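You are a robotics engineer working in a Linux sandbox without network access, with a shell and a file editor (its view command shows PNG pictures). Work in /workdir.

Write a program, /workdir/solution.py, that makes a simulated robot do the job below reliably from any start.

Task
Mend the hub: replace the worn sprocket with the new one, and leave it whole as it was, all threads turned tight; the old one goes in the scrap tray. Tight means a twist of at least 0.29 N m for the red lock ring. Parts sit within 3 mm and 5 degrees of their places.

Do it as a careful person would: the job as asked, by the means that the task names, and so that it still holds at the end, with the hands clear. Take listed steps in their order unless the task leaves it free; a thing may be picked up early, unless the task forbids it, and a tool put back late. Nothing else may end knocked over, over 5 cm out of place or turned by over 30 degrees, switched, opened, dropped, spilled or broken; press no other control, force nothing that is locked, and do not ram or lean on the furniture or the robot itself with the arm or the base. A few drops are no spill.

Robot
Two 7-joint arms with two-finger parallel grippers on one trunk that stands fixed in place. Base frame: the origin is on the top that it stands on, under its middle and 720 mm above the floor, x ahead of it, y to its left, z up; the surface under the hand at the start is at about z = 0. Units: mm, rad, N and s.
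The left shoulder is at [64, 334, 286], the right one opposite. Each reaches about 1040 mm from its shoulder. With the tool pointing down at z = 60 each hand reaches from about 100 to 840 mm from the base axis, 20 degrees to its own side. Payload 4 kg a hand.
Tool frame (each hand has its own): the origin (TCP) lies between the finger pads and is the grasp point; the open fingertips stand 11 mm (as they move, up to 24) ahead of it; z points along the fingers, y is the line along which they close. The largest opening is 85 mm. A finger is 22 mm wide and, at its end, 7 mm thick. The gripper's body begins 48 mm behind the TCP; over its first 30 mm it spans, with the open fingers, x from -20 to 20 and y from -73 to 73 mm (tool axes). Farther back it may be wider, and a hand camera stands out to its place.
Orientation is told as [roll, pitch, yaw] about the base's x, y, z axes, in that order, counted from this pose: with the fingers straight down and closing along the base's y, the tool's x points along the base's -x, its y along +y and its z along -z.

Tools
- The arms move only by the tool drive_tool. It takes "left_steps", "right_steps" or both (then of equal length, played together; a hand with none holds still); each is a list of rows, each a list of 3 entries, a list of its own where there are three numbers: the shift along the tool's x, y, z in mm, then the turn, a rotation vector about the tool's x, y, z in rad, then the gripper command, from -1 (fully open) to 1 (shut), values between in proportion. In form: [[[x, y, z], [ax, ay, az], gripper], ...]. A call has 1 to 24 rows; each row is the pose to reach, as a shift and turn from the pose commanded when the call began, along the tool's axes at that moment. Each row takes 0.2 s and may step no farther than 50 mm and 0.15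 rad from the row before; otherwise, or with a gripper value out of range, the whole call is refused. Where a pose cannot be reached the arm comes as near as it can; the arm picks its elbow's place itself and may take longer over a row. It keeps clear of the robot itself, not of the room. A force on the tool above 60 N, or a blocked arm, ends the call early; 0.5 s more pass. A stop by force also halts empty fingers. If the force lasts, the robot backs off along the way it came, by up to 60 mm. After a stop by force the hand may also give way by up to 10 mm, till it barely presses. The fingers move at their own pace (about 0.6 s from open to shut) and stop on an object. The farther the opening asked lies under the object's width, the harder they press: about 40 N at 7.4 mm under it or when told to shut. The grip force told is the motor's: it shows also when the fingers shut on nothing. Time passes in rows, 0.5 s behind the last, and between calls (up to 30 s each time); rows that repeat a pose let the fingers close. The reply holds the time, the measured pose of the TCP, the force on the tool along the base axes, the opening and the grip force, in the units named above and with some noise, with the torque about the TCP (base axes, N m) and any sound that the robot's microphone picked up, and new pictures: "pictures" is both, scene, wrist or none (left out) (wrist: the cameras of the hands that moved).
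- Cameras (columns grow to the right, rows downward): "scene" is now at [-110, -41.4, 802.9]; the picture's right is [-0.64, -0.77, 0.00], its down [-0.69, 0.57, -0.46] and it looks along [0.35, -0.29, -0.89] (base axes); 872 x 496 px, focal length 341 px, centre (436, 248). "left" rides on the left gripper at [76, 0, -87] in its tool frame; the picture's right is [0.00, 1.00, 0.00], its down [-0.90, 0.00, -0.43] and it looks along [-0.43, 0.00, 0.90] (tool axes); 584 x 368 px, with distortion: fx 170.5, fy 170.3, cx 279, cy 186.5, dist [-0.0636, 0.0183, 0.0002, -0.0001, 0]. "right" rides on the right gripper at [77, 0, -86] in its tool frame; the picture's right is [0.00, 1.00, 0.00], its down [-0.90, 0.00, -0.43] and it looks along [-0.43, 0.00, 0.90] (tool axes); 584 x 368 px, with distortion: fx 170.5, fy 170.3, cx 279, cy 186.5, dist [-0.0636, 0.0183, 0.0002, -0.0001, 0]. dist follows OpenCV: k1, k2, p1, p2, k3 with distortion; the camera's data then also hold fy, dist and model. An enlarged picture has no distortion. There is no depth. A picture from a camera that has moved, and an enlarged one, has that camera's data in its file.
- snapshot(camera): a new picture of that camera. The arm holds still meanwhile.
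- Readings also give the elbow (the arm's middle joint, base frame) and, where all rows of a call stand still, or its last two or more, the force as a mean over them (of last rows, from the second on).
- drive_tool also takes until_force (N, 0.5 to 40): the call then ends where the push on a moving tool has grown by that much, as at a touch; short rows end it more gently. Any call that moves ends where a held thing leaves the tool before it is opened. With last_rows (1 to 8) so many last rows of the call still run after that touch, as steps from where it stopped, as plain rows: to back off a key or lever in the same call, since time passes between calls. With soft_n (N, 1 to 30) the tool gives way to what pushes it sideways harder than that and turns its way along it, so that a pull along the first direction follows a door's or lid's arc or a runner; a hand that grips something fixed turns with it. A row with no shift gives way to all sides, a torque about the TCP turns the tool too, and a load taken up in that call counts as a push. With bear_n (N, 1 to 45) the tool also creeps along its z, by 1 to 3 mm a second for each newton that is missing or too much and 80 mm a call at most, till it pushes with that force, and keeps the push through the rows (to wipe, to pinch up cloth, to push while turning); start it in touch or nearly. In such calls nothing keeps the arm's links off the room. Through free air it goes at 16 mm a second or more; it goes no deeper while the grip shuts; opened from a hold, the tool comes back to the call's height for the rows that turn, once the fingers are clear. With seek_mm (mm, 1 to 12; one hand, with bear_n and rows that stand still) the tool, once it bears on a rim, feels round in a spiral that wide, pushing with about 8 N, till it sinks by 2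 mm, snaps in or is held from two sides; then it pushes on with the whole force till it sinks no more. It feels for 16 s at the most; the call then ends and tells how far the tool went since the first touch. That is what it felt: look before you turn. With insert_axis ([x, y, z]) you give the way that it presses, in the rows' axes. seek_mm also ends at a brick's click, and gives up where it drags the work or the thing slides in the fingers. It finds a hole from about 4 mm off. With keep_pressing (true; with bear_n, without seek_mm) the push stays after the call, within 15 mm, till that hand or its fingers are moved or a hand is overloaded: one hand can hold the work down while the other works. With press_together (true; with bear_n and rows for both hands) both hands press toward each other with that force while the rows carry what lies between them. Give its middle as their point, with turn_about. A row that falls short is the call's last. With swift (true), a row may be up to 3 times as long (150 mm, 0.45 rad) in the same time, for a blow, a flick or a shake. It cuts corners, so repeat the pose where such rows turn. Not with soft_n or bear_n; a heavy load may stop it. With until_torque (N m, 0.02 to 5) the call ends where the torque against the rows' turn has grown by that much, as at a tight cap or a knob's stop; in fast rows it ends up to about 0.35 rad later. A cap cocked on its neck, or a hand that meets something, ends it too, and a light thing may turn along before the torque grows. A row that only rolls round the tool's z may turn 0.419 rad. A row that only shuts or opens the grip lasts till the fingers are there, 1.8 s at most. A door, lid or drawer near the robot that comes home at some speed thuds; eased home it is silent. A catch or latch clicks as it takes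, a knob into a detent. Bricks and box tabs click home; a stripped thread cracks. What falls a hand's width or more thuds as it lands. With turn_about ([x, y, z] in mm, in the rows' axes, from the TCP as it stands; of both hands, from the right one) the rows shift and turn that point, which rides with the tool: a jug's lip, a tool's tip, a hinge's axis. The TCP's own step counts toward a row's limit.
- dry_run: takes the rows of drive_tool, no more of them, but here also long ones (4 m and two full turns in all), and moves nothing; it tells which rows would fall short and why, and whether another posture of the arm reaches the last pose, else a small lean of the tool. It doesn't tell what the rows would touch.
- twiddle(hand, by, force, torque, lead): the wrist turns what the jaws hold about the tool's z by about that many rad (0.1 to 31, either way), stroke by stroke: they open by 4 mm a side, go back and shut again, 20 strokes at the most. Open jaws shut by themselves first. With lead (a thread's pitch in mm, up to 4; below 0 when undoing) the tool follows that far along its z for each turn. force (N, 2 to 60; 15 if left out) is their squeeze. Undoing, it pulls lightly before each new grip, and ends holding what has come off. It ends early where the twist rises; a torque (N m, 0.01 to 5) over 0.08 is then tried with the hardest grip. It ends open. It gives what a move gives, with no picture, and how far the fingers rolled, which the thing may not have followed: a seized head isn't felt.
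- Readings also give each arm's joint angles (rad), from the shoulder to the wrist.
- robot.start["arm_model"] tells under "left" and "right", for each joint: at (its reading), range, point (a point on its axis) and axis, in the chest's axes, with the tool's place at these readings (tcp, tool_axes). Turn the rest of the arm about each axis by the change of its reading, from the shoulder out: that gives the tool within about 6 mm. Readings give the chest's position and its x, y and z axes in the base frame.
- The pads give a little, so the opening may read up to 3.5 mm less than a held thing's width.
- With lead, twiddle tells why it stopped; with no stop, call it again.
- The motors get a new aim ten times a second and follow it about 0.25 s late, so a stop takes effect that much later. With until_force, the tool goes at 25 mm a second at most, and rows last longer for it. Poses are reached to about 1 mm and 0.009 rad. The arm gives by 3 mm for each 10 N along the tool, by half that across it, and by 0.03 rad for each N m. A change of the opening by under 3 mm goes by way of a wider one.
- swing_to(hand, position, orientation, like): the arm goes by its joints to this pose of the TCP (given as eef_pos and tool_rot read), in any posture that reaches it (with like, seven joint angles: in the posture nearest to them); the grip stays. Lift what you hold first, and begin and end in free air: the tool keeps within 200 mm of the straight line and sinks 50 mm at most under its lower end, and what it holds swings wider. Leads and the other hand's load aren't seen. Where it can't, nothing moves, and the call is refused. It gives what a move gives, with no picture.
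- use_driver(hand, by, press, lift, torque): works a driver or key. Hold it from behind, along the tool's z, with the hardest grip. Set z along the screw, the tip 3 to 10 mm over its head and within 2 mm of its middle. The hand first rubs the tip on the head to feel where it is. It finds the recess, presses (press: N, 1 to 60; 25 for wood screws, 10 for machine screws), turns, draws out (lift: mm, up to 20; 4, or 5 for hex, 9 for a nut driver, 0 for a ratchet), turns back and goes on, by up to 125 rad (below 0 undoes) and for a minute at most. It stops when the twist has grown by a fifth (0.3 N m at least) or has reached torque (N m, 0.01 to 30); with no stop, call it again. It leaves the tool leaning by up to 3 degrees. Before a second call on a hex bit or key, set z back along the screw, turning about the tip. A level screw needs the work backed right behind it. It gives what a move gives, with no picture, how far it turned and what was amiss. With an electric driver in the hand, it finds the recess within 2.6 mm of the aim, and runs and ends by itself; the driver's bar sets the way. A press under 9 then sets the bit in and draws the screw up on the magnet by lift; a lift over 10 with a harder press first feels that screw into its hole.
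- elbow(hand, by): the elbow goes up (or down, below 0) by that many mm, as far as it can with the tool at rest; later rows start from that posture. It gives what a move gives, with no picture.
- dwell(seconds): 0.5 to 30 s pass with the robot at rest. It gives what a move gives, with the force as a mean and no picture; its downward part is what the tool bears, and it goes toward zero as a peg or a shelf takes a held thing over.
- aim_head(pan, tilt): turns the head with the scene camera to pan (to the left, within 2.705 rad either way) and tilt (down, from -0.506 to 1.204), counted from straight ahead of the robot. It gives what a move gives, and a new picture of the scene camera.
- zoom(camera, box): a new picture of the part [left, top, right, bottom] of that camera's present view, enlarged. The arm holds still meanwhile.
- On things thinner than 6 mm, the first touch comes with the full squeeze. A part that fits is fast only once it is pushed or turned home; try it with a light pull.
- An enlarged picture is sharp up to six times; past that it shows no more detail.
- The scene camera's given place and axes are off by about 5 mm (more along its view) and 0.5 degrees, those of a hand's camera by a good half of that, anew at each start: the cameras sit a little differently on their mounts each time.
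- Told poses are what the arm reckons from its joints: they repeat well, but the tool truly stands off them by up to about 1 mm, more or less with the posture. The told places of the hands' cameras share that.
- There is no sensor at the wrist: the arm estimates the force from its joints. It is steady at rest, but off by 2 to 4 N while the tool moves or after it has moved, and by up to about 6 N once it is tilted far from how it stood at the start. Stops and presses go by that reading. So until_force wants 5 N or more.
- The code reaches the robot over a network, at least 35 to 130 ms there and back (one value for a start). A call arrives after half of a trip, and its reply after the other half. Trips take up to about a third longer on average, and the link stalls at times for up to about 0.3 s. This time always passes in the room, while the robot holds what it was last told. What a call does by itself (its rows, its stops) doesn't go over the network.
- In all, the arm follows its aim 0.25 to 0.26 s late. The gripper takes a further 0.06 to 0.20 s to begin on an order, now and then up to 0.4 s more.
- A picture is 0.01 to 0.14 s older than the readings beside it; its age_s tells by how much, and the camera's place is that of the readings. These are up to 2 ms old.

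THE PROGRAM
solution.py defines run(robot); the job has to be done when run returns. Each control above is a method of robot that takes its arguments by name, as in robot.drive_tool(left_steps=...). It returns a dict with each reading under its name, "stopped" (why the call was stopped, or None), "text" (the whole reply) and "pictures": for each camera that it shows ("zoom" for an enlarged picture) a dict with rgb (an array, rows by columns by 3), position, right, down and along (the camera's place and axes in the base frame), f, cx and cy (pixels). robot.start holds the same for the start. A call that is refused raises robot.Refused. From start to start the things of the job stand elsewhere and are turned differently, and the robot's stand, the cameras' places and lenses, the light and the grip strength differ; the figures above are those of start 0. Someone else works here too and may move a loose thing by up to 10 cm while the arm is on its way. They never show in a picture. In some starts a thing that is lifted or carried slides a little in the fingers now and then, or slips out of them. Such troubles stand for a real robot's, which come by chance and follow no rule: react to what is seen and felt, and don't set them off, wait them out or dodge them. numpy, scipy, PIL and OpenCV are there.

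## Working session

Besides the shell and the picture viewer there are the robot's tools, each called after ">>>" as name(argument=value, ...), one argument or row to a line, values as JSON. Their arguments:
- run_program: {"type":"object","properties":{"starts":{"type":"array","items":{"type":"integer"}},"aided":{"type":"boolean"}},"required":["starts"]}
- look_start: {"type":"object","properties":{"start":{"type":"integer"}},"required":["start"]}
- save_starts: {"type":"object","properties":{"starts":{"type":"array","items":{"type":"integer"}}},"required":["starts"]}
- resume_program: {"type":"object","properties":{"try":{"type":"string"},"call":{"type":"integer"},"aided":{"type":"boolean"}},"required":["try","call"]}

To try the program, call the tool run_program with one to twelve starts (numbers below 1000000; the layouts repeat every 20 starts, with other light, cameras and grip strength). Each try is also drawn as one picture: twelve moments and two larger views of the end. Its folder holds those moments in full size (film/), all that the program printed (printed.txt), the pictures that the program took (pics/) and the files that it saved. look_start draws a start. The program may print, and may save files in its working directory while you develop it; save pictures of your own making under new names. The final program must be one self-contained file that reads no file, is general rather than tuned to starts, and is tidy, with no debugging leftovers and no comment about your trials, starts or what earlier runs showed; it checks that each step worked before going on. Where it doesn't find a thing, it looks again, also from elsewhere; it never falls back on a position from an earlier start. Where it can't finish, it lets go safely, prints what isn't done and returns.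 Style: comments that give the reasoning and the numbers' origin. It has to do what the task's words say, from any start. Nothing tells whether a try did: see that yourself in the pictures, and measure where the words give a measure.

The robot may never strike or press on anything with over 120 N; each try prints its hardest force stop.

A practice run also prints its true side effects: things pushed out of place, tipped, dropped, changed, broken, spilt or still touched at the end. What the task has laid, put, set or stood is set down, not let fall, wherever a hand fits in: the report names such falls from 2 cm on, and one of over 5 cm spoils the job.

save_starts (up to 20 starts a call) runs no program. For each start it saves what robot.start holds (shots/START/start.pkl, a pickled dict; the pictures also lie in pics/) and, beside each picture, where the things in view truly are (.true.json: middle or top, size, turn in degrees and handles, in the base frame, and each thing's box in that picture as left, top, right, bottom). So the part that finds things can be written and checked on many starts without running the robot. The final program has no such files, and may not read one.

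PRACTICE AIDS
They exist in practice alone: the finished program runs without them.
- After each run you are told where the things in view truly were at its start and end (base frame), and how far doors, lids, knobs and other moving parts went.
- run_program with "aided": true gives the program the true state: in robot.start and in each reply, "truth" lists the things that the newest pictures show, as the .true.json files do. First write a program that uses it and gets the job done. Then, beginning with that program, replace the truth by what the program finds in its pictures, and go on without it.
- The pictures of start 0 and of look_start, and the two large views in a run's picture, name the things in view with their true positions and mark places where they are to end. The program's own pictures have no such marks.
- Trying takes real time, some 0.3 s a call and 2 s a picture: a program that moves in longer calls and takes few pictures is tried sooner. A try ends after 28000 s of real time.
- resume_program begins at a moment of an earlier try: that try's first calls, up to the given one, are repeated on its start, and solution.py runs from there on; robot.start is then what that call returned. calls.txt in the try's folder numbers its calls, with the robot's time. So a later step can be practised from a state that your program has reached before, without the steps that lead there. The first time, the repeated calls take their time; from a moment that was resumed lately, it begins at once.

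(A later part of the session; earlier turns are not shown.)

```bash
cd /workdir/dev; cat src/p6*; cat t1.py t2.py t9.py t13.py
```

```text
# ----------------------------------------------------------------------------------------------- the job

class Job(Body):
    """The steps of the repair."""

    def __init__(self, robot):
        super().__init__(robot)
        self.load = None    # the part in the working hand
        self.held = None    # its pose in the tool frame

    def survey(self):
        """Finds the parts and the free room with the head, and then the hub's exact place with a hand."""
        self.scan(GUARD, [ON_HUB[GUARD]])
        view, self.hub = self.lenses["scene"], self.at[GUARD]
        self.at.update({part: raised(self.hub, ON_HUB[part] - ON_HUB[GUARD]) for part in (WORN, RING)})
        self.scan(NEW, [ON_REST])
        self.scan(TRAY, [TRAY.height])
        things = [[*self.at[part][:2, 3], z, radius]
                  for part, z, radius in ((GUARD, 40, 100), (NEW, 15, 80), (TRAY, 12, 130))]
        self.room = Room(view, self.hub, np.vstack([things, MAST_BALLS, *COLUMN_BALLS.values(),
                                                    *(arm_balls(hand, self.joints[hand]) for hand in HANDS)]))
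        self.calibrate(self.plan_strokes(-1)[0], GUARD)
        # What the head was off by at the hub, it was off by everywhere.
        shift, self.hub = self.at[GUARD][:3, 3] - self.hub[:3, 3], self.at[GUARD]
        self.room.cells += shift
        self.at.update({part: pose(shift) @ self.at[part] for part in (NEW, TRAY)})
        self.at.update({part: raised(self.hub, ON_HUB[part] - ON_HUB[GUARD]) for part in (WORN, RING)})

    def handicaps(self):
        """A change of hands costs time, and more so while the other's camera is not calibrated."""
        return {hand: 0.3 * (hand != self.hand) + 0.4 * (hand not in self.mounts) for hand in HANDS}

    def prepare(self, hand, part):
        """Calibrates a hand's camera before its first use, on the guard if the hand gets there."""
        if hand not in self.mounts:
            try:
                self.calibrate(hand, GUARD)
            except Trouble:
                self.calibrate(hand, GUARD if part is RING else part)

    # ---- taking and putting

    def grasp(self, part, tool, opening):
        """Lowers the open fingers from just above a pose to it, and shuts them on the part."""
        corners = apply(tool, np.array([[x, 0, finger_reach(grip_width(part))] for x in (-11, 11)]))
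        tool = raised(tool, max(-corners[:, 2].min(), 0))       # a thin part lies flat on the bench
        self.settle(raised(tool, 14 if part is RING else 7))
        if self.drive(tool, step=3.5, until_force=TOUCH) and self.tool()[2, 3] > tool[2, 3] + 2:
            raise Trouble(f"the fingers came down on top of the {part.name}")
        self.squeeze(part, opening)

    def squeeze(self, part, opening):
        width = self.set_fingers(opening)
        log('width', part.name, width)  #DBG
        if abs(width - grip_width(part)) > 4:
            raise Trouble(f"the fingers missed the {part.name}")

    def take(self, part, place):
        """Grips a part so that it can be brought to its place."""
        if part is RING and self.on_hub(RING):
            self.unscrew()
        else:
            hand, grip, swivel, flip = self.plan_take(part, place, self.handicaps())
            log('take', part.name, hand, show(self.at[part] @ grip), swivel, flip)  #DBG
            self.prepare(hand, part)
            self.reach(hand, self.at[part] @ grip, swivel, flip)
            self.set_fingers(free_width(part))
            # Someone may move the part while the arm is on its way, so look once more from close by.
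            for height in (30, 0):
                if self.locate(part) > 30:
                    raise Trouble(f"the {part.name} has been moved")
                if height:
                    self.drive(raised(self.at[part] @ grip, height))
            self.grasp(part, self.at[part] @ grip, 0.0)
        self.load, self.held = part, inverse(self.tool()) @ self.at[part]

    def carry(self, *poses, **options):
        """Moves the load through poses; tells whether it touched something."""
        try:
            return self.drive(*(at @ inverse(self.held) for at in poses), **options)
        finally:
            self.at[self.load] = self.tool() @ self.held

    def holding(self):
        return self.state[self.hand + "_gripper_width"] > grip_width(self.load) - 6

    def check_load(self):
        """Measures how the load sits in the fingers, as it may have slid."""
        part, expected = self.load, self.tool() @ self.held
        view = self.zoom(self.hand, expected, part.radius + 10)
        found, share = best_fit(view, part, [expected], ALL)
        if share < 0.5:
            # It turns about the line between the fingers, and slides across that line.
            tipped = [self.tool() @ nudge([0, 0, 12, 0, angle, 0]) @ pose(-12 * UP) @ self.held
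                      for angle in np.linspace(-0.45, 0.45, 7)]
            found, share = best_fit(view, part, [found] + [search(view, part, at, 15, 1.25)[0] for at in tipped], ALL)
        log('load', part.name, show(found), 'share %.2f' % share, 'slid', six(inverse(expected) @ aligned(found, expected, part)) * [1, 1, 1, 57, 57, 57], truth(self, part, found))  #DBG
        if not self.holding() or share < SEEN:
            raise Trouble(f"the {part.name} is not seen in the fingers")
        self.at[part] = aligned(found, expected, part)
        self.held = inverse(self.tool()) @ self.at[part]

    def choose_way(self, place):
        """The poses of the load on its best way to a place, of those that the arm says it can follow."""
        goals, goal_costs = self.goals(self.load, place)
        ways, way_costs = self.carries(self.load, self.at[self.load], goals)
        tools, joints = ways @ inverse(self.held), self.angles()
        costs = self.rate(self.hand, tools, joints[2], math.copysign(1, joints[5])) + goal_costs + way_costs
        for n in np.argsort(costs)[:8]:
            if costs[n] < np.inf:
                rows = self.rows([six(inverse(self.tool()) @ tool) for tool in tools[n, 1:]])
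                if self.hand + " hand would fall short" not in self.call("dry_run", **rows):
                    log('way', place, show(ways[n, -1]), costs[n])  #DBG
                    return ways[n]
        raise Trouble(f"the {self.load.name} cannot be brought to the {place} in this grip")

    def aim_at_hub(self, goal):
        """Corrects a goal on the hub by a look from where the load was seen, so that the camera's errors cancel."""
        mark, at = (GUARD, self.hub) if self.load is RING else (AXLE, level(self.hub[:2, 3], AXLE_SHOULDER))
        found, share = fit(self.zoom(self.hand, at, mark.radius + 12), mark, at, SLIDE)
        log('aim', mark.name, found[:2, 3] - self.hub[:2, 3], 'share %.2f' % share)  #DBG
        return level(found[:2, 3], goal[2, 3], yaw_of(goal)) if share > SEEN and apart(found, at) < 4 else goal

    def put(self, place):
        """Carries the load to a place and lowers it till it touches; lets go only where it then sits right."""
        part = self.load
        # The pins leave a plate 2.6 degrees of play either way, so later tries turn it by about that.
        for twist in (0.0, 0.0, 0.03, -0.03, 0.0):
            way = self.choose_way(place)
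            if self.carry(way[1], step=5, until_force=25):
                raise Trouble(f"the {part.name} does not come free")
            self.check_load()
            self.carry(*way[2:-1], step=22)
            self.check_load()
            goal = way[-1] @ level((0, 0), 0, twist)
            if place == "hub":
                goal = self.aim_at_hub(goal)
            elif place == "tray":
                if self.locate(TRAY) > 15:
                    continue
                goal = level(self.at[TRAY][:2, 3], goal[2, 3], yaw_of(goal))
            clear = AXLE_TOP + 4 if place == "hub" else TRAY.height + 5
            self.settle(level(goal[:2, 3], clear + part.height, yaw_of(goal)) @ inverse(self.held))
            # The arm gives by 3 mm for 10 N, so the aim lies that much deeper than the seat.
            self.carry(raised(goal, -3.0), step=2.5, until_force=TOUCH)
            log('down', show(self.at[part]), 'over goal %.1f' % (self.at[part][2, 3] - goal[2, 3]))  #DBG
            if self.at[part][2, 3] < goal[2, 3] + 3.0:
                self.at[part] = goal
                return self.release()
            if place == "bench":
                self.bumps.append([*goal[:2, 3], part.radius, TRAY.height])
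        raise Trouble(f"the {part.name} does not go down at the {place}")

    def release(self):
        part, self.load = self.load, None
        self.set_fingers(free_width(part))
        self.drive(raised(self.tool(), 15), step=5)
        self.drive(raised(self.tool(), 45))

    def lies_at(self, part, place):
        at = self.at[part]
        if place == "hub":
            low, high = ON_HUB[part] - 4, ON_HUB[part] + (THREAD + 3 if part is RING else 1)
            return self.on_hub(part) and low < at[2, 3] < high and tilt_of(at) < 0.07
        if place == "tray":
            return self.in_tray(at) and at[2, 3] < part.height + TRAY_FLOOR + 4 and tilt_of(at) < 0.07
        return apart(at, self.hub) > part.radius + 90

    def move(self, part, place):
        """Brings a part to the "hub", the "tray" or the "bench", and sees that it lies there."""
        if not self.lies_at(part, place):
            self.take(part, place)
            self.put(place)
            self.locate(part)
            if not self.lies_at(part, place):
                raise Trouble(f"the {part.name} does not lie right at the {place}")

    # ---- the thread

    def plan_strokes(self, sense):
        """The hand, first tool pose, swivel and flip for strokes on the ring; sense is 1 to tighten, -1 to undo."""
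        ring = level(self.hub[:2, 3], self.at[RING][2, 3], yaw_of(self.hub))
        ways = np.array([rolled(ring @ grip, np.linspace(0, sense * STROKE, 9)) for grip in grips(RING)])
        options = self.options(ways, self.handicaps())
        if not options:
            raise Trouble("no hand can turn the lock ring")
        _, hand, n, swivel, flip = options[0]
        return hand, ways[n, 0], swivel, flip

    def strokes(self, sense, count):
        """Before each of so many strokes, sets the open fingers around the ring with the wrist wound back."""
        hand, first, swivel, flip = self.plan_strokes(sense)
        self.prepare(hand, RING)
        self.reach(hand, first, swivel, flip)
        self.set_fingers(free_width(RING))
        self.drive(raised(first, 40))
        # The guard is bigger than the ring and so tells the axle's place better, as this hand reckons it.
        self.locate(GUARD)
        if not self.lies_at(GUARD, "hub"):
            raise Trouble("the chain guard does not sit on the hub")
        first[:2, 3] = self.at[GUARD][:2, 3]
        for n in range(count):
            first[2, 3] = self.at[RING][2, 3] + RING_HOLD
            if n == 0:
                self.settle(raised(first, 16))
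                if self.drive(first, step=4, until_force=TOUCH):
                    raise Trouble("the fingers came down on top of the lock ring")
            else:
                self.set_fingers(free_width(RING))
                self.roll(-self.rolled_since(first, sense))
            self.settle(first)
            yield n

    def rolled_since(self, first, sense):
        """The tool's roll from a pose, which lies between a little under 0 and a stroke in that sense."""
        return sense * (wrap(sense * yaw_of(inverse(first) @ self.tool()) - STROKE / 2) + STROKE / 2)

    def follow(self, angle):
        """Books a turn of the ring, which goes down as it is tightened."""
        top = np.clip(self.at[RING][2, 3] - angle * PITCH / (2 * math.pi), ON_HUB[RING], ON_HUB[RING] + THREAD)
        self.at[RING] = level(self.hub[:2, 3], top)

    def unscrew(self):
        """Undoes the ring till a light pull lifts it, and ends holding it."""
        for _ in self.strokes(-1, 12):
            self.squeeze(RING, 0.0)
            self.roll(-STROKE, pitch=PITCH)
            self.follow(-STROKE)
            if self.at[RING][2, 3] > ON_HUB[RING] + THREAD - 0.5:
                low = self.tool()
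                if not self.drive(raised(low, 7), step=2, until_force=TOUCH + 2):
                    self.at[RING] = raised(self.at[RING], self.tool()[2, 3] - low[2, 3])
                    return
                self.drive(low)
        raise Trouble("the lock ring does not come off")

    def twist(self, count):
        """The mean of several readings of the torque against tightening; each is off by about 0.1 N m."""
        return np.mean([self.call("dwell", seconds=0.5)[self.hand + "_wrist_torque"][2] for _ in range(count)])

    def prove(self):
        """Turns the ring on in small steps up to the aimed twist, and gives the twist that it then bore.

        The reading has an offset of up to 0.4 N m, so the twist is what it falls by when the fingers open.
        """
        self.set_fingers(free_width(RING))
        slack = self.twist(4)
        self.squeeze(RING, 0.0)
        for _ in range(14):
            self.roll(0.02)
            if self.twist(3) - slack > AIMED_TWIST:
                break
        borne = self.twist(6)
        self.set_fingers(free_width(RING))
        return borne - self.twist(6)

    def tighten(self):
        """Screws the ring home, fast while it is far from its seat and then slowly, and proves the twist."""
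        for _ in self.strokes(1, 12):
            far = self.at[RING][2, 3] > ON_HUB[RING] + 2.5
            # A light grip slips before it could harm the thread; near the seat, slow rows let the stop come in time.
            self.squeeze(RING, 51.0 if far else 48.0)
            for _ in range(1 if far else 3):
                start, angle = self.tool(), STROKE if far else (STROKE - 0.3) / 3
                stopped = self.roll(angle, 0.3 if far else 0.06, PITCH, until_torque=0.5 if far else 0.35)
                self.follow(self.rolled_since(start, 1))
                if stopped:
                    break
            if stopped and not far:
                twist = self.prove()
                log('twist', twist)  #DBG
                if twist > PROVEN_TWIST:
                    self.drive(raised(self.tool(), 40))
                    self.locate(RING)
                    if self.at[RING][2, 3] > ON_HUB[RING] + 2.5:
                        self.take(RING, "bench")
                        self.put("bench")
                        raise Trouble("the lock ring went tight above its seat")
                    return
        raise Trouble("the lock ring does not go tight")

    def fit_ring(self):
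        self.move(RING, "hub")
        self.tighten()

    # ---- when something goes wrong

    def let_go(self):
        """Frees the hand without a fall: what it holds is set down on the bench, or at worst right below."""
        if self.hand is None:
            return
        self.failed.append((self.hand, self.tool()))
        if self.load and self.holding():
            with contextlib.suppress(Trouble):
                self.put("bench")
        if self.load and self.holding():
            with contextlib.suppress(Trouble):
                self.carry(raised(self.at[self.load], -self.at[self.load][2, 3]), step=4, until_force=TOUCH)
        # Fingers that may stand in a plate's holes must not open wider than these.
        self.load = None
        self.set_fingers(max(self.opening[self.hand], free_width(WORN)))
        self.drive(raised(self.tool(), max(160 - self.tool()[2, 3], 20)), step=10, until_force=25)

    def find_again(self, part):
        """Looks for a part from where the hand is, and else with the head, the hand out of the way."""
        with contextlib.suppress(Trouble):
            if self.hand in self.mounts:
                return self.locate(part)
        self.use(None)
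        self.scan(part, [part.height] + [ON_REST] * (part is NEW) + [ON_HUB[part]] * (part in ON_HUB))

    def insist(self, step, part, *arguments):
        """Does a step; after a mishap it frees the hand, finds the part anew and tries again."""
        for tries_left in reversed(range(7)):
            try:
                return step(*arguments)
            except Trouble as trouble:
                log('TROUBLE', trouble)  #DBG
                print('trouble at %.0f s:' % self.state['time'], trouble)  #DBG
                self.let_go()
                if not tries_left:
                    raise
                lost = trouble.part if isinstance(trouble, Lost) else None
                for thing in dict.fromkeys([lost, part]):
                    if thing and self.room:
                        self.find_again(thing)


def run(robot):
    job = Job(robot)
    steps = [("find the parts", job.survey, None)]
    steps += [(f"bring the {part.name} to the {place}", job.move, part, part, place) for part, place in
              ((RING, "bench"), (GUARD, "bench"), (WORN, "tray"), (NEW, "hub"), (GUARD, "hub"))]
    steps += [("screw the lock ring on tight", job.fit_ring, RING)]
    try:
        job.retract()
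        while steps:
            log('STEP', steps[0][0])  #DBG
            job.insist(*steps[0][1:])
            steps.pop(0)
        print("The hub is mended.")
    except Trouble as trouble:
        print(f"Stopped: {trouble}. Not done: {'; '.join(step[0] for step in steps)}.")
    with contextlib.suppress(Trouble):
        job.use(None)
    print('time %.0f' % job.state['time'])  #DBG
import pickle,glob,time,json,os
exec(''.join(open(f).read() for f in sorted(glob.glob('src/p*.py')))+open('dbg.py').read().replace('log.txt','/dev/stdout'))
np.set_printoptions(precision=2,suppress=True,linewidth=180)
def S(i): return pickle.load(open(glob.glob(f'../runs/01[01]_start{i}/survey.pkl')[0],'rb'))
from t1 import *
from PIL import Image
def load(f):
    p=json.load(open(f.replace('.png','.json'))); p['rgb']=np.array(Image.open(f).convert('RGB')); return p
def draw(v,part,at,s=2):
    im=cv2.resize(v.rgb.clip(0,255).astype(np.uint8),None,fx=s,fy=s,interpolation=cv2.INTER_CUBIC)
    e=find_edges(v,part,at,3.0); m=np.abs(misfit(v,v.pose,at,e))<e[3]
    for p,ok,w in zip(v.project(apply(at,e[0])),m,e[3]):
        cv2.circle(im,tuple(np.int32(p*s)),1,(0,255,0) if ok and w>.5 else (255,0,255),-1)
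    return im
def mont(ims,cols,f='/tmp/a.png'):
    h=max(i.shape[0] for i in ims); w=max(i.shape[1] for i in ims)
    M=np.zeros((h*((len(ims)+cols-1)//cols),w*cols,3),np.uint8)
    for j,i in enumerate(ims): M[h*(j//cols):h*(j//cols)+i.shape[0],w*(j%cols):w*(j%cols)+i.shape[1]]=i
    im=Image.fromarray(M)
    if im.width>1800: im=im.resize((1800,im.height*1800//im.width),Image.LANCZOS)
    im.save(f)
def desc(b): return '%s yaw %.1f tilt %s'%(b[:3,3],math.degrees(wrap(yaw_of(b),SIXTH)),np.degrees(b[:2,2]))
SEQ=[(GUARD,71),(GUARD,71),(GUARD,71),(GUARD,71),(GUARD,71),(GUARD,116),(GUARD,9),(WORN,62),(WORN,62),(WORN,115),(WORN,8),(AXLE,82),(AXLE,82),(NEW,23),(NEW,23),(NEW,115),(NEW,93),(NEW,62),(GUARD,9),(GUARD,9),(GUARD,116),(GUARD,103),(GUARD,71),(RING,16),(RING,16),(RING,118)]
if __name__=='__main__':
  import sys
  for st in sys.argv[1:]:
    fs=sorted(glob.glob(f'../runs/009_start{st}/pics/*zoom.png')); ims=[]
    for f,(part,z) in zip(fs,SEQ):
        v=View(load(f)); c=v.pose[:3,3]; ray=v.pose[:3,:3]@np.r_[(v.size/2-v.centre)/v.focal,1]; m=c+ray*(z-c[2])/ray[2]
        t0=time.time(); a=search(v,part,m,60,z,1.25)[0]; b,q=fit(v,part,a,ALL if part is not AXLE else SLIDE,4)
        print(f[-12:-9],part.name[:5],a[:2,3].round(),desc(b),'q %.2f'%q,v.colour(part,b).round(),'%.2f'%(time.time()-t0)); ims.append(draw(v,part,b,1))
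    mont([ims[i] for i in (0,3,5,7,9,12,13,16,17,18,23,25)],3)
from t2 import *
import sys
def setup(i):
    s=S(i); st=s['state']; v=View(s['survey']['pictures']['scene'])
    H=search(v,GUARD,level((450,0),71),650,2.5)[0]; N=search(v,NEW,level((450,0),23),650,2.5)[0]
    r=v.reds(); Y=search(r,TRAY,level((450,0),25),650,4)[0]; Y,q=fit(r,TRAY,Y,SLIDE,8)
    P=Planner(); P.hub=H; P.at={GUARD:H,WORN:raised(H,-9),RING:raised(H,16),NEW:N,TRAY:Y}; P.joints={h:np.array(st[h+'_joint angles']) for h in HANDS}
    known=np.vstack([arm_balls(h,P.joints[h]) for h in HANDS]+[MAST_BALLS,*COLUMN_BALLS.values(),[*H[:2,3],40,100],[*N[:2,3],15,80],[*Y[:2,3],12,130]])
    P.room=Room(v,H,known); return P
def sim(P,part,place,hc):
    t0=time.time()
    try: hand,grip,sw,fl=P.plan_take(part,place,hc)
    except Trouble as e: return 'FAIL '+part.name,None
    g,gc=P.goals(part,place); w,wc=P.carries(part,P.at[part],g); r=P.rate(hand,w@grip,sw,fl); k=np.argmin(r+gc+wc)
    q=backward(hand,w[k]@grip,sw,fl); d=lambda T:round(math.degrees(math.atan2(T[1,2],T[0,2])))
    o='%s %s%s %.1f%s j%.2f c%d'%(part.name[:2],hand[0].upper(),'' if part is RING else '%d>%d'%(d(P.at[part]@grip),d(g[k]@grip)),sw,'+-'[fl<0],joint_room(q),P.clearance(hand,q))+(' @%d'%apart(g[k],P.hub) if place=='bench' else '')
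    if time.time()-t0>2: o+=' T%d'%(time.time()-t0)
    P.at[part]=g[k]; return o,hand
if __name__=='__main__':
  assert np.allclose(grips(GUARD)[0][:3,2],[.7071,0,-.7071],atol=1e-3) and grips(GUARD)[0][2,0]>0
  for i in range(20,40):
    P=setup(i); hc={h:0 for h in HANDS}
    o=P.options(np.array([rolled(P.at[RING]@g,np.linspace(0,-STROKE,9)) for g in grips(RING)]),hc)
    out=['stroke %s %.2f'%(o[0][1][0],o[0][0]) if o else 'NOSTROKE']
    for part,place in((RING,'bench'),(GUARD,'bench'),(WORN,'tray'),(NEW,'hub'),(GUARD,'hub'),(RING,'hub')):
        t,hand=sim(P,part,place,hc); out.append(t); hc={h:0.3*(h!=hand) for h in HANDS}
    print(i,' | '.join(out),flush=True)
from t2 import *
LEVEL=(0,1,2,5)
for i in range(20,40):
    s=S(i); T={t['name']:t for t in s['start']['truth'] if 'centre' in t}; o=[]
    for name,part,z,rival in (('black chain guard',GUARD,71,WORN),('new sprocket',NEW,23,GUARD)):
        if name not in s['zoom']: continue
        v=View(s['zoom'][name]); g=search(v,part,level(T[name]['centre'],z),30,2.0)[0]
        for free in (SLIDE,LEVEL,ALL):
            a,q=fit(v,part,g,free); o.append('%.2f'%q+('(%d)'%(a[2,3]-z) if free!=SLIDE else ''))
        o.append('rival %.2f'%fit(v,rival,g,ALL)[1])
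        o.append('junk %.2f |'%max(fit(v,part,g@level((dx,dy),0,.3),ALL)[1] for dx,dy in((30,10),(-15,35),(0,-40))))
    print(i,*o)
```

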